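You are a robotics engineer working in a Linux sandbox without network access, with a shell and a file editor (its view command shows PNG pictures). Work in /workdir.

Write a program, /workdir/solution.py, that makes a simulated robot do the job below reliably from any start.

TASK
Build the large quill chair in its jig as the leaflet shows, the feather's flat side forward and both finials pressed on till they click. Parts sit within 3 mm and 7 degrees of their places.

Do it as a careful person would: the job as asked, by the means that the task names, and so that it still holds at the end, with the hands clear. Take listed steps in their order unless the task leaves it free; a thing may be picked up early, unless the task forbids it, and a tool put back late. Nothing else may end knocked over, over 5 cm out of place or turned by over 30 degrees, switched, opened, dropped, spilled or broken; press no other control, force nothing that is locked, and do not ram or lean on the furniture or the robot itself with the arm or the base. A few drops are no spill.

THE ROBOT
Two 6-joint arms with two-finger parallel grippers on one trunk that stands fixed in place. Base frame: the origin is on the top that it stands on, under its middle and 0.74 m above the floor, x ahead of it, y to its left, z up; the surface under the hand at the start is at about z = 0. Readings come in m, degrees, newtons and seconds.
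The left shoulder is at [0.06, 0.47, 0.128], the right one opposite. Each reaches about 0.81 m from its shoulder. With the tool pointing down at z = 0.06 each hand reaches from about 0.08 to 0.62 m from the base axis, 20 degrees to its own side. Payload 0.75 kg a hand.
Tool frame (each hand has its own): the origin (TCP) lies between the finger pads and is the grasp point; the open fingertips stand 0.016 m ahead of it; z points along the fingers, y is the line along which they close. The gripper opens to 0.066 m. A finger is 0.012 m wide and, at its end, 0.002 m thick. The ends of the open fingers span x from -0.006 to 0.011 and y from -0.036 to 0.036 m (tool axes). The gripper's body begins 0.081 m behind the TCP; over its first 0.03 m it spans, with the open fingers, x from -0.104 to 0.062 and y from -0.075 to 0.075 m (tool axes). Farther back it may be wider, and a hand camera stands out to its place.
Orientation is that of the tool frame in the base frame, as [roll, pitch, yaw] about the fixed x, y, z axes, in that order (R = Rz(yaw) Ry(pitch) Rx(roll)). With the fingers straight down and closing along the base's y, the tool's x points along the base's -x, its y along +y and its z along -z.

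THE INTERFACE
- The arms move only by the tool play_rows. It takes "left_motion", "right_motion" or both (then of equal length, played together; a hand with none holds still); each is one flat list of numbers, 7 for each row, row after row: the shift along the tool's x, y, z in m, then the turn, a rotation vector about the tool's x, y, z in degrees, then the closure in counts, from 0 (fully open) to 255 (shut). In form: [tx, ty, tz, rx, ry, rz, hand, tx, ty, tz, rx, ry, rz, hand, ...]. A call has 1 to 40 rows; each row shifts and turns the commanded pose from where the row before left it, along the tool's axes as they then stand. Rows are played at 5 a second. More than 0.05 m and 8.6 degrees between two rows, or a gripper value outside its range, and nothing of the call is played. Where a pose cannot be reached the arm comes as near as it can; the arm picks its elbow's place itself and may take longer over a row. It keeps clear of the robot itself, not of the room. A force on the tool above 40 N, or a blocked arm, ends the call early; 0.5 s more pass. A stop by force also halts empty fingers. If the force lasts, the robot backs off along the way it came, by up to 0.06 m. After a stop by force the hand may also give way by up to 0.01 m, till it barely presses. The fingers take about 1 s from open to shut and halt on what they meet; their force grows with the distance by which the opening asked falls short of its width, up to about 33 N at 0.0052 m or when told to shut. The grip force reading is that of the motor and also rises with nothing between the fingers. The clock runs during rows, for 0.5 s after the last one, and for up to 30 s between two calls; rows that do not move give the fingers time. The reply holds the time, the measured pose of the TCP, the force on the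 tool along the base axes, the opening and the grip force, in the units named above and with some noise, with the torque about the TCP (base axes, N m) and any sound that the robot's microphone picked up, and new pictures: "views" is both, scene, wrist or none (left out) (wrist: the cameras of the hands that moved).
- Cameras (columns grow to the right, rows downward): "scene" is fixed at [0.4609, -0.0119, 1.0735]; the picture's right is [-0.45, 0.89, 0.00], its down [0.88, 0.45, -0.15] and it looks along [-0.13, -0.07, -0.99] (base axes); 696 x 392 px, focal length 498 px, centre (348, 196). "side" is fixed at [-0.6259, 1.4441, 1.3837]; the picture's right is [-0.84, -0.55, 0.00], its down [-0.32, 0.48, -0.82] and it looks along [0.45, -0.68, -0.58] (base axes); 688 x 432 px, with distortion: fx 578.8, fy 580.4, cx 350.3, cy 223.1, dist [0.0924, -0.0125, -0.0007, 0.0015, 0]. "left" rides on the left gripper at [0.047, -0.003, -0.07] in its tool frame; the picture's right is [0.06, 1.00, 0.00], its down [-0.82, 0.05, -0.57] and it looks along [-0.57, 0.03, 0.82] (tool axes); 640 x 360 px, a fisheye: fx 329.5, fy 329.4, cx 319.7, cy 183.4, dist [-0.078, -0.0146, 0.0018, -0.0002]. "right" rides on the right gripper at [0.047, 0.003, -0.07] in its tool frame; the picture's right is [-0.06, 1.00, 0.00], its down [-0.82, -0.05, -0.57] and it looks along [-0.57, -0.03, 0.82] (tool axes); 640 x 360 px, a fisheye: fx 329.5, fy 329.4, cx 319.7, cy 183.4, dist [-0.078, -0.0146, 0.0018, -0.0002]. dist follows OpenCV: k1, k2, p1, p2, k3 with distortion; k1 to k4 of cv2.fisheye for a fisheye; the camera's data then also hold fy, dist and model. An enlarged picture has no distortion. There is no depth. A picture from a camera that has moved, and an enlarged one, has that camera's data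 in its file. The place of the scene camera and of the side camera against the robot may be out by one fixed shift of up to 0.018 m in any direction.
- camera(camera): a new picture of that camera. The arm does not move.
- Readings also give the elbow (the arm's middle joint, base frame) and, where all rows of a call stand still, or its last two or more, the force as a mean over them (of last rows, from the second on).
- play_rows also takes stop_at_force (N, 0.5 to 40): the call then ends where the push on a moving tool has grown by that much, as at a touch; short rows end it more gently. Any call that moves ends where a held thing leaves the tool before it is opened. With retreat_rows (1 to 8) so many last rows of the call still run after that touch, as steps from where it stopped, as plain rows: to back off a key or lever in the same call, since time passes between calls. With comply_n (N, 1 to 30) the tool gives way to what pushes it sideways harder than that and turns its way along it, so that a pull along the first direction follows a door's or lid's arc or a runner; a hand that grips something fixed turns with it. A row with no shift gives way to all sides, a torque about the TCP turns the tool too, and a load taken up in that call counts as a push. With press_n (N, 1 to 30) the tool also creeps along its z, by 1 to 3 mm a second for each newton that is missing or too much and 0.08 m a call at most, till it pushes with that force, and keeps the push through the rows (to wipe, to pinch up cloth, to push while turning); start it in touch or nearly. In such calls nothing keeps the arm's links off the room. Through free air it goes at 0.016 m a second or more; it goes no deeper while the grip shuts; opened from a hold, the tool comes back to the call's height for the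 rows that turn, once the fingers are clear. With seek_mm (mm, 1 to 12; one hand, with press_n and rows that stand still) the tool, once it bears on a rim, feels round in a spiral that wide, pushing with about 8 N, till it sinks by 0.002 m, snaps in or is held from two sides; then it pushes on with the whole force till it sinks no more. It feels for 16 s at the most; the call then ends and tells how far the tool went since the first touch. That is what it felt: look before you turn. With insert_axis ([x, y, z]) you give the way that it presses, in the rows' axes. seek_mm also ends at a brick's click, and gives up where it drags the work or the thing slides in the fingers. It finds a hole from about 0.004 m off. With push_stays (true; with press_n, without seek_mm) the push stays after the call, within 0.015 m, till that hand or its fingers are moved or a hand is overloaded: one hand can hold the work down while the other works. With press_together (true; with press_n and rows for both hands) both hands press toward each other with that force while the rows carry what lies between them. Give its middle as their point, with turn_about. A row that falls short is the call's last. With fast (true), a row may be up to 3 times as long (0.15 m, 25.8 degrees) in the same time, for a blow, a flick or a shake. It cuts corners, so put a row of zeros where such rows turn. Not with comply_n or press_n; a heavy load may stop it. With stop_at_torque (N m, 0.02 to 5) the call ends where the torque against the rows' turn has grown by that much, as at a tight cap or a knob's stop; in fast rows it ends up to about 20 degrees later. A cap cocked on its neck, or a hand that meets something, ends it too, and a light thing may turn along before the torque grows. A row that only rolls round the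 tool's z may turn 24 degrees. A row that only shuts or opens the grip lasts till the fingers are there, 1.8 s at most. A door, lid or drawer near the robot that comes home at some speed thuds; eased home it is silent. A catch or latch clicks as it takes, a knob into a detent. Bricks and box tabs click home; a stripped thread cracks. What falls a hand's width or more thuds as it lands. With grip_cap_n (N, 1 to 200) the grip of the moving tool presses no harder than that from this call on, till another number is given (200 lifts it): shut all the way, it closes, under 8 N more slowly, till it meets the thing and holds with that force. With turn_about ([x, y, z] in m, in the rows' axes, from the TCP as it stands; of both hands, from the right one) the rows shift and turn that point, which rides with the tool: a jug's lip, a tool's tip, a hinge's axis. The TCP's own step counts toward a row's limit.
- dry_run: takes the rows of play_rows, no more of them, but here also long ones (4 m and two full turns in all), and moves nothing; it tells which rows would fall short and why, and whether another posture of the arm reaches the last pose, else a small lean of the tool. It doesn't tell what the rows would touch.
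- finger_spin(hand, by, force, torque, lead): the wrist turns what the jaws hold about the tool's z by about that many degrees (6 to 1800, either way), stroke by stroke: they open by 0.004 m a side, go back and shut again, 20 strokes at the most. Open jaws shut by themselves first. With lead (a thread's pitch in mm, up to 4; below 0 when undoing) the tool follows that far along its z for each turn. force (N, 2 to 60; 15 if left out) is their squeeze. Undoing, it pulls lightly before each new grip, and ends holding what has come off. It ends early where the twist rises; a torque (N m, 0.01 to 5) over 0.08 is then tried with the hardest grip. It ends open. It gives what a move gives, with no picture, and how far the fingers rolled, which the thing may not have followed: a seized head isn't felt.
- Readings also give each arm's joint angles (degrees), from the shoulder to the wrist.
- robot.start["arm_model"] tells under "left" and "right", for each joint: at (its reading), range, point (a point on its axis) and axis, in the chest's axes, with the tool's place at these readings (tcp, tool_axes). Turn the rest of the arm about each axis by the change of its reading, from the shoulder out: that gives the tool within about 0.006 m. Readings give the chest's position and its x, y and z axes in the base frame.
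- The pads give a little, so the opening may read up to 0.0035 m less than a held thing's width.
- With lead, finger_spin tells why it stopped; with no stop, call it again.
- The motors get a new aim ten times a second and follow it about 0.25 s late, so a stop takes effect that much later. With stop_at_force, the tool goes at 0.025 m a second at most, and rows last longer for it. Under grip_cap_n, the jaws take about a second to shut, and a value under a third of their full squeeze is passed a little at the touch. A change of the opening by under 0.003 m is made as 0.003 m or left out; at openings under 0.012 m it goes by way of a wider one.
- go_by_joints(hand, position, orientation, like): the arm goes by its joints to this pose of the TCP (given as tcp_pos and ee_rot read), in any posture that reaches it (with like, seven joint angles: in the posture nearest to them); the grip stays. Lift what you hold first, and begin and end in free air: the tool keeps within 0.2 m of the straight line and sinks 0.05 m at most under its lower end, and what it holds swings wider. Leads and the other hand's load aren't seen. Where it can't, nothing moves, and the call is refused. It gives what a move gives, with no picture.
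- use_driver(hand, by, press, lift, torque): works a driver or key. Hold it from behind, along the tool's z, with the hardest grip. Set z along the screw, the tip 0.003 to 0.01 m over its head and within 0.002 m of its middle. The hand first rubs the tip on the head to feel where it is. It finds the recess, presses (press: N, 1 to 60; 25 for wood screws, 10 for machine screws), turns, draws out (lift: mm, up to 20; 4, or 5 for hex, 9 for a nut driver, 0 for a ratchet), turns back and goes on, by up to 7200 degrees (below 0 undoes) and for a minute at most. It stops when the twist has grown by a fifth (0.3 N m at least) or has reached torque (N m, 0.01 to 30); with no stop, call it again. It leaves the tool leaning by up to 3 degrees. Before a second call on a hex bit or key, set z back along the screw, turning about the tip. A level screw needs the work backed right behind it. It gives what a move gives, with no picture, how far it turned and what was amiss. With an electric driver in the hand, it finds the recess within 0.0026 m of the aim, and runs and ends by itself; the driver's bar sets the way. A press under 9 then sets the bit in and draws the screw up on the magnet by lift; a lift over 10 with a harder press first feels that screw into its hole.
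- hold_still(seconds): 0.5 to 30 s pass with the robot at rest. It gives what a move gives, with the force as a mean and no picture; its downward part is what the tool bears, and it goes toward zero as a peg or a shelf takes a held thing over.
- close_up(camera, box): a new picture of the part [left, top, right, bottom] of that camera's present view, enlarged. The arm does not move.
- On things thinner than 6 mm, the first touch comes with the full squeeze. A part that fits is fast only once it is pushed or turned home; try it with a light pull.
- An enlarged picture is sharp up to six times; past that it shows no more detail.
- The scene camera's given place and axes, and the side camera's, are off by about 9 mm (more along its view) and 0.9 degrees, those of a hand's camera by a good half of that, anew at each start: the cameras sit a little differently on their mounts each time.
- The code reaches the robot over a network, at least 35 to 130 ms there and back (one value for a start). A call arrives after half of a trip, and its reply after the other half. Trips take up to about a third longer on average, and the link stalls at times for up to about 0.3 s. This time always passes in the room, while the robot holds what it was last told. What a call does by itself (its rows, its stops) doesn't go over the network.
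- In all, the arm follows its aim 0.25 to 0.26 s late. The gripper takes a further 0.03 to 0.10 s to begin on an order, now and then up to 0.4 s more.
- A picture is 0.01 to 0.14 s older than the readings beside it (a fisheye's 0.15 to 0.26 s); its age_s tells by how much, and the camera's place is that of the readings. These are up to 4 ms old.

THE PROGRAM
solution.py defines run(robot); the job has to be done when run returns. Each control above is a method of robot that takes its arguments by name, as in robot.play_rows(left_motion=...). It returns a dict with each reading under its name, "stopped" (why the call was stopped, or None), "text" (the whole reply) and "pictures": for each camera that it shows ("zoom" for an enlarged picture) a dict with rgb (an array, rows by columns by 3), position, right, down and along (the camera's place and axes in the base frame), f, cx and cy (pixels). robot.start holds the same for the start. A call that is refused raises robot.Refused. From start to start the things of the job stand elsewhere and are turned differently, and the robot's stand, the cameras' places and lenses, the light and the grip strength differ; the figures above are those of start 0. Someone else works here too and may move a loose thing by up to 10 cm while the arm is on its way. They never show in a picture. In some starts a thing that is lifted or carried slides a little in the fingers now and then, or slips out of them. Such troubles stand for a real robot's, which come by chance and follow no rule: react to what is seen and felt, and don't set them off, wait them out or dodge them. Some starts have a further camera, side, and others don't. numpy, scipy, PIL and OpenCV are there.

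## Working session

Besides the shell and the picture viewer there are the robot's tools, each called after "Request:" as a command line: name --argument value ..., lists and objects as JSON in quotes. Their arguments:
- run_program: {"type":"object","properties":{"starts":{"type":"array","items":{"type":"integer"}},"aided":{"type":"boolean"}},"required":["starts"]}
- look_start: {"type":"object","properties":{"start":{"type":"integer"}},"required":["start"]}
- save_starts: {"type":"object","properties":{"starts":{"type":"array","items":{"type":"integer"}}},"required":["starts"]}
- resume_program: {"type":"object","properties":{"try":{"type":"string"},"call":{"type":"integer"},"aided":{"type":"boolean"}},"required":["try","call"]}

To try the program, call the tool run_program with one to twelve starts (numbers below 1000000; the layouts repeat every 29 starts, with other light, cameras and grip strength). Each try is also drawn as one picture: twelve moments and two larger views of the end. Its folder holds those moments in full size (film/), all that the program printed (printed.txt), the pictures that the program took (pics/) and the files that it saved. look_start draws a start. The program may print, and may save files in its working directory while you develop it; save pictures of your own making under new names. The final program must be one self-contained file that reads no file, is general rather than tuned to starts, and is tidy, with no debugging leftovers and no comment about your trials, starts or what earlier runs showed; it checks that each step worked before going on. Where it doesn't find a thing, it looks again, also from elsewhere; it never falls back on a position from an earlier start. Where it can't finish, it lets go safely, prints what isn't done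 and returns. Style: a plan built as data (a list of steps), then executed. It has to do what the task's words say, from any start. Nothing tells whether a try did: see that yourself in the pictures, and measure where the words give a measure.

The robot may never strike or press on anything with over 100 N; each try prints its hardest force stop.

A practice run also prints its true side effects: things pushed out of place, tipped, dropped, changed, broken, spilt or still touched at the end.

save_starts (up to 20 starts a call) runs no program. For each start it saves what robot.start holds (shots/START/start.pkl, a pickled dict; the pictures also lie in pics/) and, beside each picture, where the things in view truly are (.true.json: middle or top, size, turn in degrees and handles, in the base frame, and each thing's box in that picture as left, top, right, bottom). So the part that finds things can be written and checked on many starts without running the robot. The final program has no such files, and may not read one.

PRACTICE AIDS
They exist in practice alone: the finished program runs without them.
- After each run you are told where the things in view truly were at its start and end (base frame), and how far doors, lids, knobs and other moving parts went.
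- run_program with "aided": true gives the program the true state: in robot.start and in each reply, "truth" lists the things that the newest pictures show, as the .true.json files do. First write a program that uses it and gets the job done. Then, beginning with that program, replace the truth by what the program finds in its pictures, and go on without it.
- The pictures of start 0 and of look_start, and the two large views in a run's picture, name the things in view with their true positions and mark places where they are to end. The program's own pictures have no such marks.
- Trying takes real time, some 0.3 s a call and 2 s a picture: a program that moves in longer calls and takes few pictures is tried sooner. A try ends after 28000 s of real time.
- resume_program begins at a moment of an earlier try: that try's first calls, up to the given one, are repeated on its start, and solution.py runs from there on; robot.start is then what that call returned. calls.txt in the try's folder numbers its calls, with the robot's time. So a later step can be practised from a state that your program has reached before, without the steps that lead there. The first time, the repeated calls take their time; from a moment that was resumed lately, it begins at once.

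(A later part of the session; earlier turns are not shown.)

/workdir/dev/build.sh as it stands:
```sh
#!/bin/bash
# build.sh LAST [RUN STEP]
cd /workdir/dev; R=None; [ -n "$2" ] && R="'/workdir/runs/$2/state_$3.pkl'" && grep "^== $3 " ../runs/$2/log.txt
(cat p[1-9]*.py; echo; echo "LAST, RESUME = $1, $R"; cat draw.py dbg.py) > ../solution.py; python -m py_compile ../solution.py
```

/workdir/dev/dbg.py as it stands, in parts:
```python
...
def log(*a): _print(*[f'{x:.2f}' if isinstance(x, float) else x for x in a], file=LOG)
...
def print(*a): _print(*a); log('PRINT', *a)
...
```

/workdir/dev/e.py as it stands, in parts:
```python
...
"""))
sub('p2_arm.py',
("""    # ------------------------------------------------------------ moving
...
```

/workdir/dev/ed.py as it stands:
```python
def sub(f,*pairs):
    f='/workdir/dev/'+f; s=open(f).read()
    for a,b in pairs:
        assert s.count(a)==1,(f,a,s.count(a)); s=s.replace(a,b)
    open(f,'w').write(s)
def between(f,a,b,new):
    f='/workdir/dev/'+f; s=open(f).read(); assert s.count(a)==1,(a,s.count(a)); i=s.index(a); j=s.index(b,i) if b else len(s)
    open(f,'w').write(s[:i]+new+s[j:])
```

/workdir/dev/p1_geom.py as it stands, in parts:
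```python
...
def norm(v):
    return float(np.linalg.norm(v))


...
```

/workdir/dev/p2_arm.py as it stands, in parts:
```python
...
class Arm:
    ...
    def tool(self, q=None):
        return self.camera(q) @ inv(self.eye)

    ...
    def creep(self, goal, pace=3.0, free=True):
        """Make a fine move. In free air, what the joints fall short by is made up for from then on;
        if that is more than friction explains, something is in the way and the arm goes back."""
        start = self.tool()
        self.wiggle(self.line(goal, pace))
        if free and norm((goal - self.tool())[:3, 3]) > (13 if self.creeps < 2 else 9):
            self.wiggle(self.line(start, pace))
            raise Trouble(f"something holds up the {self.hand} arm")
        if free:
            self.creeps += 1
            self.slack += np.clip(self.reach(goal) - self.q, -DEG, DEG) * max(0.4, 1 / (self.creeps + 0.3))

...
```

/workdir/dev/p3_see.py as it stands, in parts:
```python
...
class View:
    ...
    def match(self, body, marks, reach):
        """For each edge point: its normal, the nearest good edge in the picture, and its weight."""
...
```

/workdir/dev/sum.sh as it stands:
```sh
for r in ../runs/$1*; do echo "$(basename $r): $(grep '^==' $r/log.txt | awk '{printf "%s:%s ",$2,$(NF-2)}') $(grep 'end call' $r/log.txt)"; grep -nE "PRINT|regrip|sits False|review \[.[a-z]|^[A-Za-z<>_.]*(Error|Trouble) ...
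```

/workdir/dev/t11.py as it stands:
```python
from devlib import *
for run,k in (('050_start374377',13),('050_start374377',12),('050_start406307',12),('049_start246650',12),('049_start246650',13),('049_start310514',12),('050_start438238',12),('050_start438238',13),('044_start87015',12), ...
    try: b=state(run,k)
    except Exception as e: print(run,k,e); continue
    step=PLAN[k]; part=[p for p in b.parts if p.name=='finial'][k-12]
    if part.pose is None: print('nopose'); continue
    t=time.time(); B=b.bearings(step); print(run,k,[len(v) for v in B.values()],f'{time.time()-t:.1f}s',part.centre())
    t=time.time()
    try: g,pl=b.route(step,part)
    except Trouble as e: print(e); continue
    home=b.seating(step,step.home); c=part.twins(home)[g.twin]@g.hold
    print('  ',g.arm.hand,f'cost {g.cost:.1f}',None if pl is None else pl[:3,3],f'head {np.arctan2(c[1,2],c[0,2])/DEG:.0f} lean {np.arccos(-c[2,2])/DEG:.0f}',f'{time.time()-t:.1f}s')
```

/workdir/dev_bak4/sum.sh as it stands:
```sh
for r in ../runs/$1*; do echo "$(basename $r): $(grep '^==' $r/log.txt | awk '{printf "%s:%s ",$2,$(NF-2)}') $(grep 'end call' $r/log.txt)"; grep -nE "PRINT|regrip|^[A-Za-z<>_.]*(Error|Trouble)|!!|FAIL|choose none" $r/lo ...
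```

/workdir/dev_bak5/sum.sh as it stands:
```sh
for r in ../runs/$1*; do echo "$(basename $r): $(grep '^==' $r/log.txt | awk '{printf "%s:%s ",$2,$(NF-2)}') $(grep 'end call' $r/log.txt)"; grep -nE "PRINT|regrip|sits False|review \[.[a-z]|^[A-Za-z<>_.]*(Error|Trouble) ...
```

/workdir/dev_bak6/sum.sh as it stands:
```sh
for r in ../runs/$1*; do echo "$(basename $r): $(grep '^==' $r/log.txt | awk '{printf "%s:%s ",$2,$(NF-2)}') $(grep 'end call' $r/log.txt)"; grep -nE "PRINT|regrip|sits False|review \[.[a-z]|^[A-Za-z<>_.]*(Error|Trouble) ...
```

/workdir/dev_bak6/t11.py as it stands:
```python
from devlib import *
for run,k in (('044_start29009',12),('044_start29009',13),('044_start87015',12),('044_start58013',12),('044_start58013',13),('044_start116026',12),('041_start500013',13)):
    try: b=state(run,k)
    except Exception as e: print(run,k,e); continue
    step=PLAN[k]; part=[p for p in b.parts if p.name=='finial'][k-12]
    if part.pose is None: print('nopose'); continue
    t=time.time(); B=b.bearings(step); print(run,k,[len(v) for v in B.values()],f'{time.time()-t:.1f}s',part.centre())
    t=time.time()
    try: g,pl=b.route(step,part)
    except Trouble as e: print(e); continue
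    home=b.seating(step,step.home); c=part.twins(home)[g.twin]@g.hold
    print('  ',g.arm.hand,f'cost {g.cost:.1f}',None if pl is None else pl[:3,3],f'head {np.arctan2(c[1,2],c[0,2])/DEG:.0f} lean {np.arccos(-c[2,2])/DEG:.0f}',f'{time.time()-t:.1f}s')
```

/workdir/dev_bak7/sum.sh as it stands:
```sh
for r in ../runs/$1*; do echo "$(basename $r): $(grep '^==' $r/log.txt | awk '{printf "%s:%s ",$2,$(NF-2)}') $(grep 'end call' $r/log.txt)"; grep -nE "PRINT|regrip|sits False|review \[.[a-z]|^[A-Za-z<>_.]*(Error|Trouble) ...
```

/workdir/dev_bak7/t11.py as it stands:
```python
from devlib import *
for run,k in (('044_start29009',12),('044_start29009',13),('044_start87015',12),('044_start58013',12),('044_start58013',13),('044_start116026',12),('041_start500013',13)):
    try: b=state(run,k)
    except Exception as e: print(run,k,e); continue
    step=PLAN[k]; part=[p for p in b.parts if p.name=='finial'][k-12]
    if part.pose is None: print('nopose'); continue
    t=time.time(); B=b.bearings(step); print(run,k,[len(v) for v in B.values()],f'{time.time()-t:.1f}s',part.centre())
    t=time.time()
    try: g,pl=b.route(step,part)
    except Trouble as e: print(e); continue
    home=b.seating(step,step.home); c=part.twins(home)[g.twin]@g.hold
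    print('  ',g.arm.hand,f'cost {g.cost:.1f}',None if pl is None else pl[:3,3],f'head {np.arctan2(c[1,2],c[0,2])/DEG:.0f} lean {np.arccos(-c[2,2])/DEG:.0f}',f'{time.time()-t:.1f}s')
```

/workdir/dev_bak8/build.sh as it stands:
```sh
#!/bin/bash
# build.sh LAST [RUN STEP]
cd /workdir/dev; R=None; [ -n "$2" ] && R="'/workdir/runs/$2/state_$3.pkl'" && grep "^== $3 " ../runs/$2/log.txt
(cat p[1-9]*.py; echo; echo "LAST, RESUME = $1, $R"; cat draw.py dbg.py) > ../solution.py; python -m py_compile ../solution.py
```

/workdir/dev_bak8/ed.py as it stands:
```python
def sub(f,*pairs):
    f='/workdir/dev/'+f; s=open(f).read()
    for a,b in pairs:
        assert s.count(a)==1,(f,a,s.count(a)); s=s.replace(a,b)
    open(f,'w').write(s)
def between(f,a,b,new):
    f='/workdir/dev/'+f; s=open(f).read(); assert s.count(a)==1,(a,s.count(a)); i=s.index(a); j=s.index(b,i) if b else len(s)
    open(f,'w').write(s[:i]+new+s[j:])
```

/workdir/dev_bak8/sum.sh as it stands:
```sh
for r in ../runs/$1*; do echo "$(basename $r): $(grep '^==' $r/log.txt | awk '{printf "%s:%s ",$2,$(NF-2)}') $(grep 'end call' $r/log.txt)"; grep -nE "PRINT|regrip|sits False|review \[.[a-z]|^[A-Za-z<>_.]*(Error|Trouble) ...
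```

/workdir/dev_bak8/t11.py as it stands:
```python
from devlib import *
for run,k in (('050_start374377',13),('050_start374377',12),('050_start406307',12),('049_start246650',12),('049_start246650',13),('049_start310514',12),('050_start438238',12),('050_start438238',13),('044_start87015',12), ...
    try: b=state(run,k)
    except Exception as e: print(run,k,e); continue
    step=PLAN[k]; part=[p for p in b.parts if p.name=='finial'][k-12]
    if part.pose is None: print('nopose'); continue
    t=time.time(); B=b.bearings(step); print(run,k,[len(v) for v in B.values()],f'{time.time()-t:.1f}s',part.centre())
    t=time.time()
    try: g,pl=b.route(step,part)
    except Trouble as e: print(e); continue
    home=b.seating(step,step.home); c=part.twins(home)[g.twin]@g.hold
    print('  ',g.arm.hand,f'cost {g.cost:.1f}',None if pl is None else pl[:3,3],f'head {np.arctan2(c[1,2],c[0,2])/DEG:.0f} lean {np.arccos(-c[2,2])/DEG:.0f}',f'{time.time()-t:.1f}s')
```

```bash
cd /workdir/runs; grep -n "^== 0" -A42 049_start310514/log.txt | cut -c1-190 | head -60; cd ../dev; python t11.py
```

```text
3:== 0 rear right leg call 41 t 81 cpu 50
4- choose left [ 0. -0. 49.] head -60 lean 35 q [-26.  13. 112. -39.  29.  62.] -> head -60 lean 35 q [-64.  46.  54.   5.  45.  -9.] short 0.00 cost 3.55 opening 22 0s
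5-    grip 22 width 22.00
6-  look#46 l ok  930/1170 d [-0.  -1.4  0.6] rail:0.5 
7-   meas grab leg 0.85/323 d [-0.   0.1  0.2  0.4  0.1 -0. ] at [ 95.  300.   10.3] ax [ 0.1 -0.5] yaw 0.0 v1 
8-    creep  [-7.1 11.4 14. ] -> [-0.1  1.7  0.1] turn [0.  0.2 0. ] Fz -2
9-    creep  [-4.7  9.6 12.8] -> [0.2 0.5 0.4] turn [ 0.1 -0.2  0.2] Fz 1
10-    grip 0 width 7.70
11-  look#52 l ok T 630/709 d [-0.1 -1.1 -0.1] 
12-   meas grab leg 0.83/298 d [ 0.5  0.1 -0.1  0.3 -0.6  0. ] at [ 95.  299.8  10.2] ax [-0.7 -0.9] yaw -0.2 v2 
13-    creep  [-0.4  1.4  1.7] -> [ 0.9  2.  -8.7] turn [0.6 0.3 0.2] Fz -6
14-  look#57 l ok  736/861 d [-0.3 -1.   2. ] 
15-   meas check_hold leg 0.84/391 d [-0.3 -0.1  0.3 -0.7  0.1  0. ] at [ -7.7 -31.2  44.5] ax [0.3 0.3] yaw 0.2 v3 
16-    creep  [-0.4  1.6  3.2] -> [ 0.4 -1.3 11.1] turn [-0.8 -0.4  0.1] Fz 1
17-    creep  [ 0.4 -1.3 11.1] -> [ 0.6 -0.7 -5.2] turn [0.2 0.1 0.2] Fz 2
18-    creep  [ 0.6 -0.7 -5.2] -> [ 0.1  1.2 -3.3] turn [ 0.5  0.1 -0.1] Fz -4
19-    creep  [ 0.1  1.2 -3.3] -> [ 0.6  1.1 -3.1] turn [0.4 0.1 0. ] Fz -5
20-    press (5,) [0.6 1.1 3.4] -> [-0.1 -0.4 -0.2] turn [0.2 0.3 0. ] Fz 4
21-  look#64 l ok T 676/761 d [ 0.5 -0.8  0. ] 
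22-   meas check_hold leg 0.84/377 d [-1.5  1.7 -0.3  2.8  2.2 -0. ] at [ -8.7 -31.3  33.8] ax [ 2.3 -3.7] yaw 0.1 v4 
23-    creep  [ -1.3   1.5 -11.2] -> [ 1.2 -2.4  4.4] turn [-0.6 -0.1  0.1] Fz 0
24-  look#67 l ok  719/882 d [ 0.3 -1.1  0.4] 
25-   meas check_hold leg 0.82/399 d [-0.   0.   0.3 -0.7 -0.3 -0. ] at [ -6.5 -35.5  50.1] ax [-0.4  1.2] yaw 0.1 v5 
26-    creep  [ 1.4 -2.4  9.1] -> [ 0.6 -1.1  8.5] turn [-0.6 -0.3 -0.1] Fz 2
27-    creep  [ 0.6 -1.1  8.5] -> [1.7 0.5 1. ] turn [-0.2 -0.1  0.2] Fz 2
28-    creep  [1.7 0.5 1. ] -> [ 0.8 -1.2 10.8] turn [-0.5 -0.   0.2] Fz -1
29-    creep  [ 0.8 -1.2 10.8] -> [ 0.8 -0.5  5.7] turn [-0.2 -0.1  0.3] Fz -3
30-    press (5,) [ 0.8 -0.5 12.2] -> [-0.8  1.9 -7.4] turn [0.7 0.3 0.1] Fz -2
31-  look#74 l ok T 678/767 d [ 0.4 -1.1  0. ] 
32-   meas check_hold leg 0.83/347 d [-0.2  0.2  0.1 -0.1  0.  -0. ] at [ -8.5 -31.1  27. ] ax [ 0.6 -1.3] yaw 0.0 v6 
33-    press (4,) [-0.9  2.1  9. ] -> [ 0.7 -0.2  0.2] turn [-0.2 -0.  -0. ] Fz 2
34-  look#77 l ok T 608/686 d [ 0.  -1.3 -0. ] 
35-   meas check_hold leg 0.78/321 d [-1.3  1.9  0.4  1.6  1.1 -0. ] at [ -8.4 -31.8  18.4] ax [ 1.1 -1.4] yaw -0.1 v7 
36-    grip 29.70 width 29.70
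37-    creep  [ 11.  -19.1 -27.2] -> [-0.6 -1.  -5.3] turn [ 0.2  0.1 -0.3] Fz -2
38-  look#82 l ok  1391/1635 d [ 0.2 -1.   0.2] 
39-   meas sits leg 0.89/331 d [ 0.   0.   0.5 -0.5 -0.3  0. ] at [ -8.  -32.2  18.4] ax [-0.3  0.5] yaw 0.1 v8 
40-  sits True [ 0.   0.   0.5 -0.5 -0.3  0. ] sd 1.5
41-== 1 front right leg call 82 t 192 cpu 56
42- choose left [-0.  0. 49.] head -45 lean 30 q [-37.  17. 104.  -6.  29.  11.] -> head -75 lean 30 q [-66.  45.  55.  -4.  50.   8.] short 0.00 cost 2.21 opening 22 1s
43-    grip 22 width 21.70
44-  look#86 l ok  882/989 d [ 0.  -0.9  0.1] rail:0.3 
45-   meas grab leg 0.83/327 d [-0.  -0.  -0.  -0.1 -0.1  0. ] at [ 95.1 252.   10.3] ax [-0.2 -0. ] yaw -0.0 v9 
050_start374377 13 [14, 12] 0.8s [ -32.4  -442.2     7.03]
   right cost 7.8 [-112.57 -180.     16.5 ] head -0 lean 80 4.4s
050_start374377 12 [14, 12] 0.8s [ 156.99 -272.07   17.1 ]
   right cost 4.9 None head 75 lean 50 1.7s
050_start406307 12 [14, 14] 0.8s [ -55.93 -396.63   17.35]
   right cost 7.8 [-112.57 -180.     16.5 ] head -0 lean 80 3.7s
049_start246650 12 [13, 15] 0.9s [  50.8  -269.51   17.22]
   right cost 8.5 None head 74 lean 60 2.1s
049_start246650 13 [13, 15] 0.8s [ -31.83 -274.36   17.06]
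   right cost 4.3 None head 45 lean 50 1.6s
049_start310514 12 [15, 16] 0.9s [ -30.19 -429.09    7.35]
   right cost 7.4 None head 75 lean 60 1.9s
050_start438238 12 [13, 15] 0.8s [  78.1  -389.37   17.43]
   right cost 5.7 None head 76 lean 50 1.8s
050_start438238 13 [13, 15] 0.8s [  59.75 -346.1    17.2 ]
   right cost 4.9 None head 45 lean 50 1.6s
044_start87015 12 [14, 15] 0.9s [  -4.42 -417.37    5.88]
   right cost 8.2 None head 75 lean 60 1.6s
044_start116026 12 [15, 14] 0.9s [  -6.63 -303.09   16.81]
   right cost 11.3 [-112.57 -180.     16.5 ] head -0 lean 90 4.5s
```

```bash
cd /workdir/runs; python - <<'E'
import re,glob,numpy as np
rows=[];allw=[]
for f in sorted(glob.glob('04[0-9]_*/log.txt')+glob.glob('05*/log.txt')):
    if '406307' in f or '640008' in f or '047_start182797' in f: continue
    L=open(f).read().split('\n'); step=''
    for i,l in enumerate(L):
        if l.startswith('=='): step=l
        m=re.match(r'\s+creep\s+\[(.*?)\] -> \[(.*?)\]',l)
        if m and 'grip' not in L[i-1]:
            a=np.array(m[1].split(),float); b=np.array(m[2].split(),float); w=np.linalg.norm(b*(2,2,1)); allw.append(w)
            if w>11.5: rows.append((f[:16],step[:22],a,b,round(w,1),L[i-1][:32].strip(),L[i+1][:32].strip()))
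print(len(allw),np.percentile(allw,[50,90,99,99.9]))
for r in rows: print(*r)
E
```

```text
2561 [ 2.5         4.87134478  7.33484833 15.43384408]
049_start310514/ == 12 first finial cal [ 9.4 -1.8 12.9] [ 7.5 -2.  -0.1] 15.5 steady left head -27 lean 73 ap look#647 r ok  768/838 d [-0.4
055_start502099/ == 11 crest call 395 t [ 0.6 -0.5 17.9] [ 5.5  1.8 12.6] 17.1 creep  [-5.9  3.4 18. ] -> [ creep  [ 5.5  1.8 12.6] -> [
055_start502099/ == 11 crest call 395 t [ 5.5  1.8 12.6] [ 5.1 -0.8 11.8] 15.7 creep  [ 0.6 -0.5 17.9] -> [ creep  [ 5.1 -0.8 11.8] -> [
055_start502099/ == 11 crest call 395 t [ 5.1 -0.8 11.8] [ 5.3  1.1 10.9] 15.4 creep  [ 5.5  1.8 12.6] -> [ creep  [ 5.3  1.1 10.9] -> [
055_start502099/ == 11 crest call 395 t [ 5.3  1.1 10.9] [ 5.  -0.2 10.8] 14.7 creep  [ 5.1 -0.8 11.8] -> [ grip 0 width 8.70
```

```bash
cd /workdir/dev; python - <<'E'
from ed import sub
sub('p2_arm.py', ('''if free and norm((goal - self.tool())[:3, 3]) > (13 if self.creeps < 2 else 9):''', '''if free and norm((goal - self.tool())[:3, 3] * (2, 2, 1)) > 14.5:'''))
E
./build.sh 99; python - <<'E'
for s in (640037,724051,868155,880163): print(s,s%29)
E
```

```text
640037 7
724051 8
868155 11
880163 13
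```

Request:
run_program --starts '[640037,724051,868155,880163]'

```text
start 640037: the program ran to its end; ended at 1196 s after 571 calls; force stops 0; side effects: none; picture: runs/058_start640037/film.png
truly, at the start (base frame, m): swan quill leg middle [0.455, 0.32, 0.054], turned -90.0 degrees; swan quill leg middle [0.455, 0.272, 0.054], turned -90.0 degrees; swan quill leg middle [0.455, 0.224, 0.054], turned -90.0 degrees; swan quill leg middle [0.455, 0.176, 0.054], turned -90.0 degrees; quill stretcher frame middle [0.35, 0.185, 0.023], turned -90.0 degrees; maple seat frame middle [0.264, 0.347, 0.02], turned 165.0 degrees; long quill post middle [0.465, -0.136, 0.08], turned -90.0 degrees; long quill post middle [0.465, -0.248, 0.08], turned -90.0 degrees; maple back rail middle [0.38, -0.15, 0.023], turned -90.0 degrees; feather splat middle [0.465, -0.189, 0.055], turned -90.0 degrees; arched crest rail middle [0.486, -0.014, 0.02], turned -56.0 degrees; drop-in seat pad middle [0.453, -0.322, 0.019], turned -96.0 degrees; brass finial middle [0.3, -0.351, 0.017], turned 89.0 degrees; brass finial middle [0.549, -0.248, 0.007], turned 0.0 degrees; weighted chair jig middle [0.325, 0.02, 0.023], turned -90.0 degrees; chair job board middle [0.36, 0.02, 0.014], turned -90.0 degrees
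truly, at the end (base frame, m): swan quill leg middle [0.352, -0.011, 0.061], turned -141.0 degrees; swan quill leg middle [0.298, -0.011, 0.061], turned -121.0 degrees; swan quill leg middle [0.352, 0.053, 0.061], turned -119.0 degrees; swan quill leg middle [0.298, 0.053, 0.061], turned -107.0 degrees; quill stretcher frame middle [0.325, 0.021, 0.057], turned -90.0 degrees; maple seat frame middle [0.33, 0.021, 0.101], turned -90.0 degrees; long quill post middle [0.366, 0.058, 0.163], turned -12.0 degrees; long quill post middle [0.367, -0.014, 0.163], turned -75.0 degrees; maple back rail middle [0.367, 0.022, 0.129], turned -90.0 degrees; feather splat middle [0.367, 0.025, 0.166], turned -93.0 degrees; arched crest rail middle [0.366, 0.022, 0.22], turned -90.0 degrees; drop-in seat pad middle [0.324, 0.022, 0.109], turned 0.0 degrees; brass finial middle [0.366, 0.058, 0.232], turned -115.0 degrees; brass finial middle [0.367, -0.014, 0.232], turned 72.0 degrees; teal t-shirt middle [0.303, 0.545, 0.034], its own corners (two of the hem, then the upper outer ends) [[0.372, 0.545, 0.002], [0.316, 0.545, 0.001], [0.275, 0.639, 0.001], [0.362, 0.463, 0.005]], the middle of its top edge [0.212, 0.55, 0.002], 21% lying open; yellow duster middle [0.384, -0.495, 0.016], its own corners [[0.398, -0.522, 0.001], [0.309, -0.489, 0.001], [0.392, -0.546, 0.021], [0.52, -0.53, 0.001]], 28% lying open
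The chair is built.

start 724051: the program ran to its end; ended at 1166 s after 544 calls; force stops 0; side effects: none; picture: runs/058_start724051/film.png
truly, at the start (base frame, m): swan quill leg middle [0.455, 0.32, 0.054], turned -90.0 degrees; swan quill leg middle [0.455, 0.272, 0.054], turned -90.0 degrees; swan quill leg middle [0.455, 0.224, 0.054], turned -90.0 degrees; swan quill leg middle [0.455, 0.176, 0.054], turned -90.0 degrees; quill stretcher frame middle [0.35, 0.185, 0.023], turned -90.0 degrees; maple seat frame middle [0.349, 0.288, 0.022], turned 91.0 degrees; long quill post middle [0.465, -0.136, 0.08], turned -90.0 degrees; long quill post middle [0.465, -0.248, 0.08], turned -90.0 degrees; maple back rail middle [0.38, -0.15, 0.023], turned -90.0 degrees; feather splat middle [0.465, -0.189, 0.055], turned -90.0 degrees; arched crest rail middle [0.454, -0.05, 0.02], turned 48.0 degrees; drop-in seat pad middle [0.367, -0.281, 0.019], turned 1.0 degrees; brass finial middle [0.42, -0.343, 0.017], turned -84.0 degrees; brass finial middle [0.384, -0.374, 0.017], turned 32.0 degrees; weighted chair jig middle [0.325, 0.02, 0.023], turned -90.0 degrees; chair job board middle [0.36, 0.02, 0.014], turned -90.0 degrees
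truly, at the end (base frame, m): swan quill leg middle [0.352, -0.012, 0.061], turned -139.0 degrees; swan quill leg middle [0.298, -0.011, 0.061], turned -120.0 degrees; swan quill leg middle [0.352, 0.052, 0.061], turned -104.0 degrees; swan quill leg middle [0.298, 0.053, 0.061], turned -122.0 degrees; quill stretcher frame middle [0.325, 0.02, 0.057], turned -90.0 degrees; maple seat frame middle [0.329, 0.021, 0.101], turned -90.0 degrees; long quill post middle [0.366, 0.057, 0.163], turned -16.0 degrees; long quill post middle [0.367, -0.015, 0.163], turned -60.0 degrees; maple back rail middle [0.366, 0.021, 0.129], turned -90.0 degrees; feather splat middle [0.367, 0.024, 0.166], turned -91.0 degrees; arched crest rail middle [0.366, 0.021, 0.22], turned 91.0 degrees; drop-in seat pad middle [0.324, 0.021, 0.109], turned 90.0 degrees; brass finial middle [0.366, 0.057, 0.232], turned -116.0 degrees; brass finial middle [0.367, -0.015, 0.232], turned -134.0 degrees; teal t-shirt middle [0.304, 0.545, 0.034], its own corners (two of the hem, then the upper outer ends) [[0.373, 0.545, 0.002], [0.316, 0.545, 0.001], [0.275, 0.639, 0.001], [0.363, 0.463, 0.005]], the middle of its top edge [0.213, 0.55, 0.002], 21% lying open; yellow duster middle [0.384, -0.495, 0.016], its own corners [[0.398, -0.523, 0.001], [0.309, -0.489, 0.001], [0.391, -0.546, 0.021], [0.52, -0.53, 0.001]], 28% lying open
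The chair is built.

start 868155: the program ran to its end; ended at 1058 s after 497 calls; force stops 0; side effects: none; picture: runs/058_start868155/film.png
truly, at the start (base frame, m): swan quill leg middle [0.455, 0.17, 0.054], turned -90.0 degrees; swan quill leg middle [0.455, 0.122, 0.054], turned -90.0 degrees; swan quill leg middle [0.455, 0.074, 0.054], turned -90.0 degrees; swan quill leg middle [0.455, 0.026, 0.054], turned -90.0 degrees; quill stretcher frame middle [0.35, 0.035, 0.023], turned -90.0 degrees; maple seat frame middle [0.291, 0.18, 0.022], turned -160.0 degrees; long quill post middle [0.465, -0.286, 0.08], turned -90.0 degrees; long quill post middle [0.465, -0.398, 0.08], turned -90.0 degrees; maple back rail middle [0.38, -0.3, 0.023], turned -90.0 degrees; feather splat middle [0.465, -0.339, 0.055], turned -90.0 degrees; arched crest rail middle [0.441, -0.084, 0.02], turned 112.0 degrees; drop-in seat pad middle [0.435, -0.505, 0.019], turned -112.0 degrees; brass finial middle [0.327, -0.469, 0.017], turned 112.0 degrees; brass finial middle [0.33, -0.559, 0.007], turned -136.0 degrees; weighted chair jig middle [0.325, -0.13, 0.023], turned -90.0 degrees; chair job board middle [0.36, -0.13, 0.014], turned -90.0 degrees
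truly, at the end (base frame, m): swan quill leg middle [0.352, -0.161, 0.061], turned -29.0 degrees; swan quill leg middle [0.297, -0.161, 0.061], turned -104.0 degrees; swan quill leg middle [0.352, -0.096, 0.061], turned -105.0 degrees; swan quill leg middle [0.297, -0.097, 0.061], turned -118.0 degrees; quill stretcher frame middle [0.324, -0.129, 0.057], turned -90.0 degrees; maple seat frame middle [0.329, -0.128, 0.101], turned -90.0 degrees; long quill post middle [0.366, -0.093, 0.163], turned -55.0 degrees; long quill post middle [0.366, -0.165, 0.163], turned -45.0 degrees; maple back rail middle [0.366, -0.129, 0.129], turned -90.0 degrees; feather splat middle [0.366, -0.126, 0.166], turned -90.0 degrees; arched crest rail middle [0.366, -0.129, 0.22], turned 90.0 degrees; drop-in seat pad middle [0.324, -0.128, 0.109], turned 0.0 degrees; brass finial middle [0.366, -0.093, 0.232], turned -117.0 degrees; brass finial middle [0.366, -0.165, 0.232], turned 107.0 degrees; teal t-shirt middle [0.304, 0.395, 0.034], its own corners (two of the hem, then the upper outer ends) [[0.373, 0.395, 0.002], [0.316, 0.395, 0.001], [0.275, 0.489, 0.001], [0.363, 0.313, 0.005]], the middle of its top edge [0.213, 0.4, 0.002], 21% lying open; yellow duster middle [0.384, -0.645, 0.016], its own corners [[0.398, -0.673, 0.001], [0.309, -0.639, 0.001], [0.391, -0.696, 0.021], [0.52, -0.68, 0.001]], 28% lying open
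The chair is built.

start 880163: the program ran to its end; ended at 1231 s after 588 calls; force stops 0; side effects: none; picture: runs/058_start880163/film.png
truly, at the start (base frame, m): swan quill leg middle [0.455, 0.32, 0.054], turned -90.0 degrees; swan quill leg middle [0.455, 0.272, 0.054], turned -90.0 degrees; swan quill leg middle [0.455, 0.224, 0.054], turned -90.0 degrees; swan quill leg middle [0.455, 0.176, 0.054], turned -90.0 degrees; quill stretcher frame middle [0.35, 0.185, 0.023], turned -90.0 degrees; maple seat frame middle [0.367, 0.365, 0.022], turned -177.0 degrees; long quill post middle [0.465, -0.136, 0.08], turned -90.0 degrees; long quill post middle [0.465, -0.248, 0.08], turned -90.0 degrees; maple back rail middle [0.38, -0.15, 0.023], turned -90.0 degrees; feather splat middle [0.465, -0.189, 0.055], turned -90.0 degrees; arched crest rail middle [0.507, -0.049, 0.02], turned 93.0 degrees; drop-in seat pad middle [0.341, -0.374, 0.019], turned -151.0 degrees; brass finial middle [0.35, -0.237, 0.017], turned 149.0 degrees; brass finial middle [0.508, -0.244, 0.017], turned 173.0 degrees; weighted chair jig middle [0.325, 0.02, 0.023], turned -90.0 degrees; chair job board middle [0.36, 0.02, 0.014], turned -90.0 degrees
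truly, at the end (base frame, m): swan quill leg middle [0.352, -0.011, 0.061], turned -138.0 degrees; swan quill leg middle [0.298, -0.011, 0.061], turned -119.0 degrees; swan quill leg middle [0.352, 0.053, 0.061], turned -118.0 degrees; swan quill leg middle [0.298, 0.053, 0.061], turned -108.0 degrees; quill stretcher frame middle [0.325, 0.021, 0.057], turned -90.0 degrees; maple seat frame middle [0.33, 0.021, 0.101], turned -90.0 degrees; long quill post middle [0.367, 0.057, 0.163], turned -65.0 degrees; long quill post middle [0.367, -0.015, 0.163], turned -101.0 degrees; maple back rail middle [0.367, 0.021, 0.129], turned -90.0 degrees; feather splat middle [0.367, 0.024, 0.166], turned -92.0 degrees; arched crest rail middle [0.367, 0.021, 0.22], turned 90.0 degrees; drop-in seat pad middle [0.324, 0.022, 0.109], turned -90.0 degrees; brass finial middle [0.367, 0.057, 0.232], turned -116.0 degrees; brass finial middle [0.367, -0.015, 0.232], turned -131.0 degrees; teal t-shirt middle [0.304, 0.545, 0.034], its own corners (two of the hem, then the upper outer ends) [[0.373, 0.545, 0.002], [0.316, 0.545, 0.001], [0.275, 0.639, 0.001], [0.363, 0.463, 0.005]], the middle of its top edge [0.213, 0.55, 0.002], 21% lying open; yellow duster middle [0.384, -0.495, 0.016], its own corners [[0.398, -0.523, 0.001], [0.309, -0.489, 0.001], [0.391, -0.546, 0.021], [0.52, -0.53, 0.001]], 28% lying open
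The chair is built.
```

```bash
cd /workdir/dev; bash sum.sh 058; grep -c "snap" ../runs/058*/log.txt; grep -n "PRINT\|RELAY\|!! [^N]" ../runs/058*/log.txt | cut -c1-200
```

```text
058_start640037: 0:80 1:160 2:212 3:260 4:308 5:377 6:437 7:508 8:557 9:605 10:687 10:753 11:800 99:921 12:922 13:1056 99:1188  end call 571 t 1195.50 cpu 238.91
307:  sits False [ 0.2  0.2  0.2 -0.1 -0.  -6.1] sd 0.5
311:  sits False [ 0.1  0.2  0.2 -0.1 -0.1 -6.2] sd 0.5
320:  did regrip
443:   !! None snap
478:   !! None snap
507:PRINT The chair is built.
058_start724051: 0:82 1:168 2:224 3:275 4:323 5:388 6:455 7:536 8:585 9:636 10:716 11:779 99:924 12:924 13:1016 99:1158  end call 544 t 1166.00 cpu 236.11
408:   !! None snap
450:   !! None snap
479:PRINT The chair is built.
058_start868155: 0:84 1:168 2:219 3:270 4:319 5:391 6:461 7:523 8:572 9:624 10:696 11:752 99:839 12:839 13:924 99:1051  end call 497 t 1058.30 cpu 226.42
373:   !! None snap
408:   !! None snap
437:PRINT The chair is built.
058_start880163: 0:79 1:163 2:221 3:272 4:324 5:398 6:462 7:522 8:570 9:621 10:691 10:755 11:805 99:946 12:946 13:1042 99:1223  end call 588 t 1230.50 cpu 212.32
306:  sits False [ 0.1  0.1  0.1  0.1  0.1 -5.4] sd 0.5
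310:  sits False [ 0.   0.1  0.1  0.3  0.3 -5.3] sd 0.5
321:  did regrip
428:   !! None snap
488:   !! None snap
517:PRINT The chair is built.
../runs/058_start640037/log.txt:2
../runs/058_start724051/log.txt:2
../runs/058_start868155/log.txt:2
../runs/058_start880163/log.txt:2
../runs/058_start640037/log.txt:507:PRINT The chair is built.
../runs/058_start724051/log.txt:317: RELAY
../runs/058_start724051/log.txt:479:PRINT The chair is built.
../runs/058_start868155/log.txt:437:PRINT The chair is built.
../runs/058_start880163/log.txt:333: RELAY
../runs/058_start880163/log.txt:440: RELAY
../runs/058_start880163/log.txt:517:PRINT The chair is built.
```

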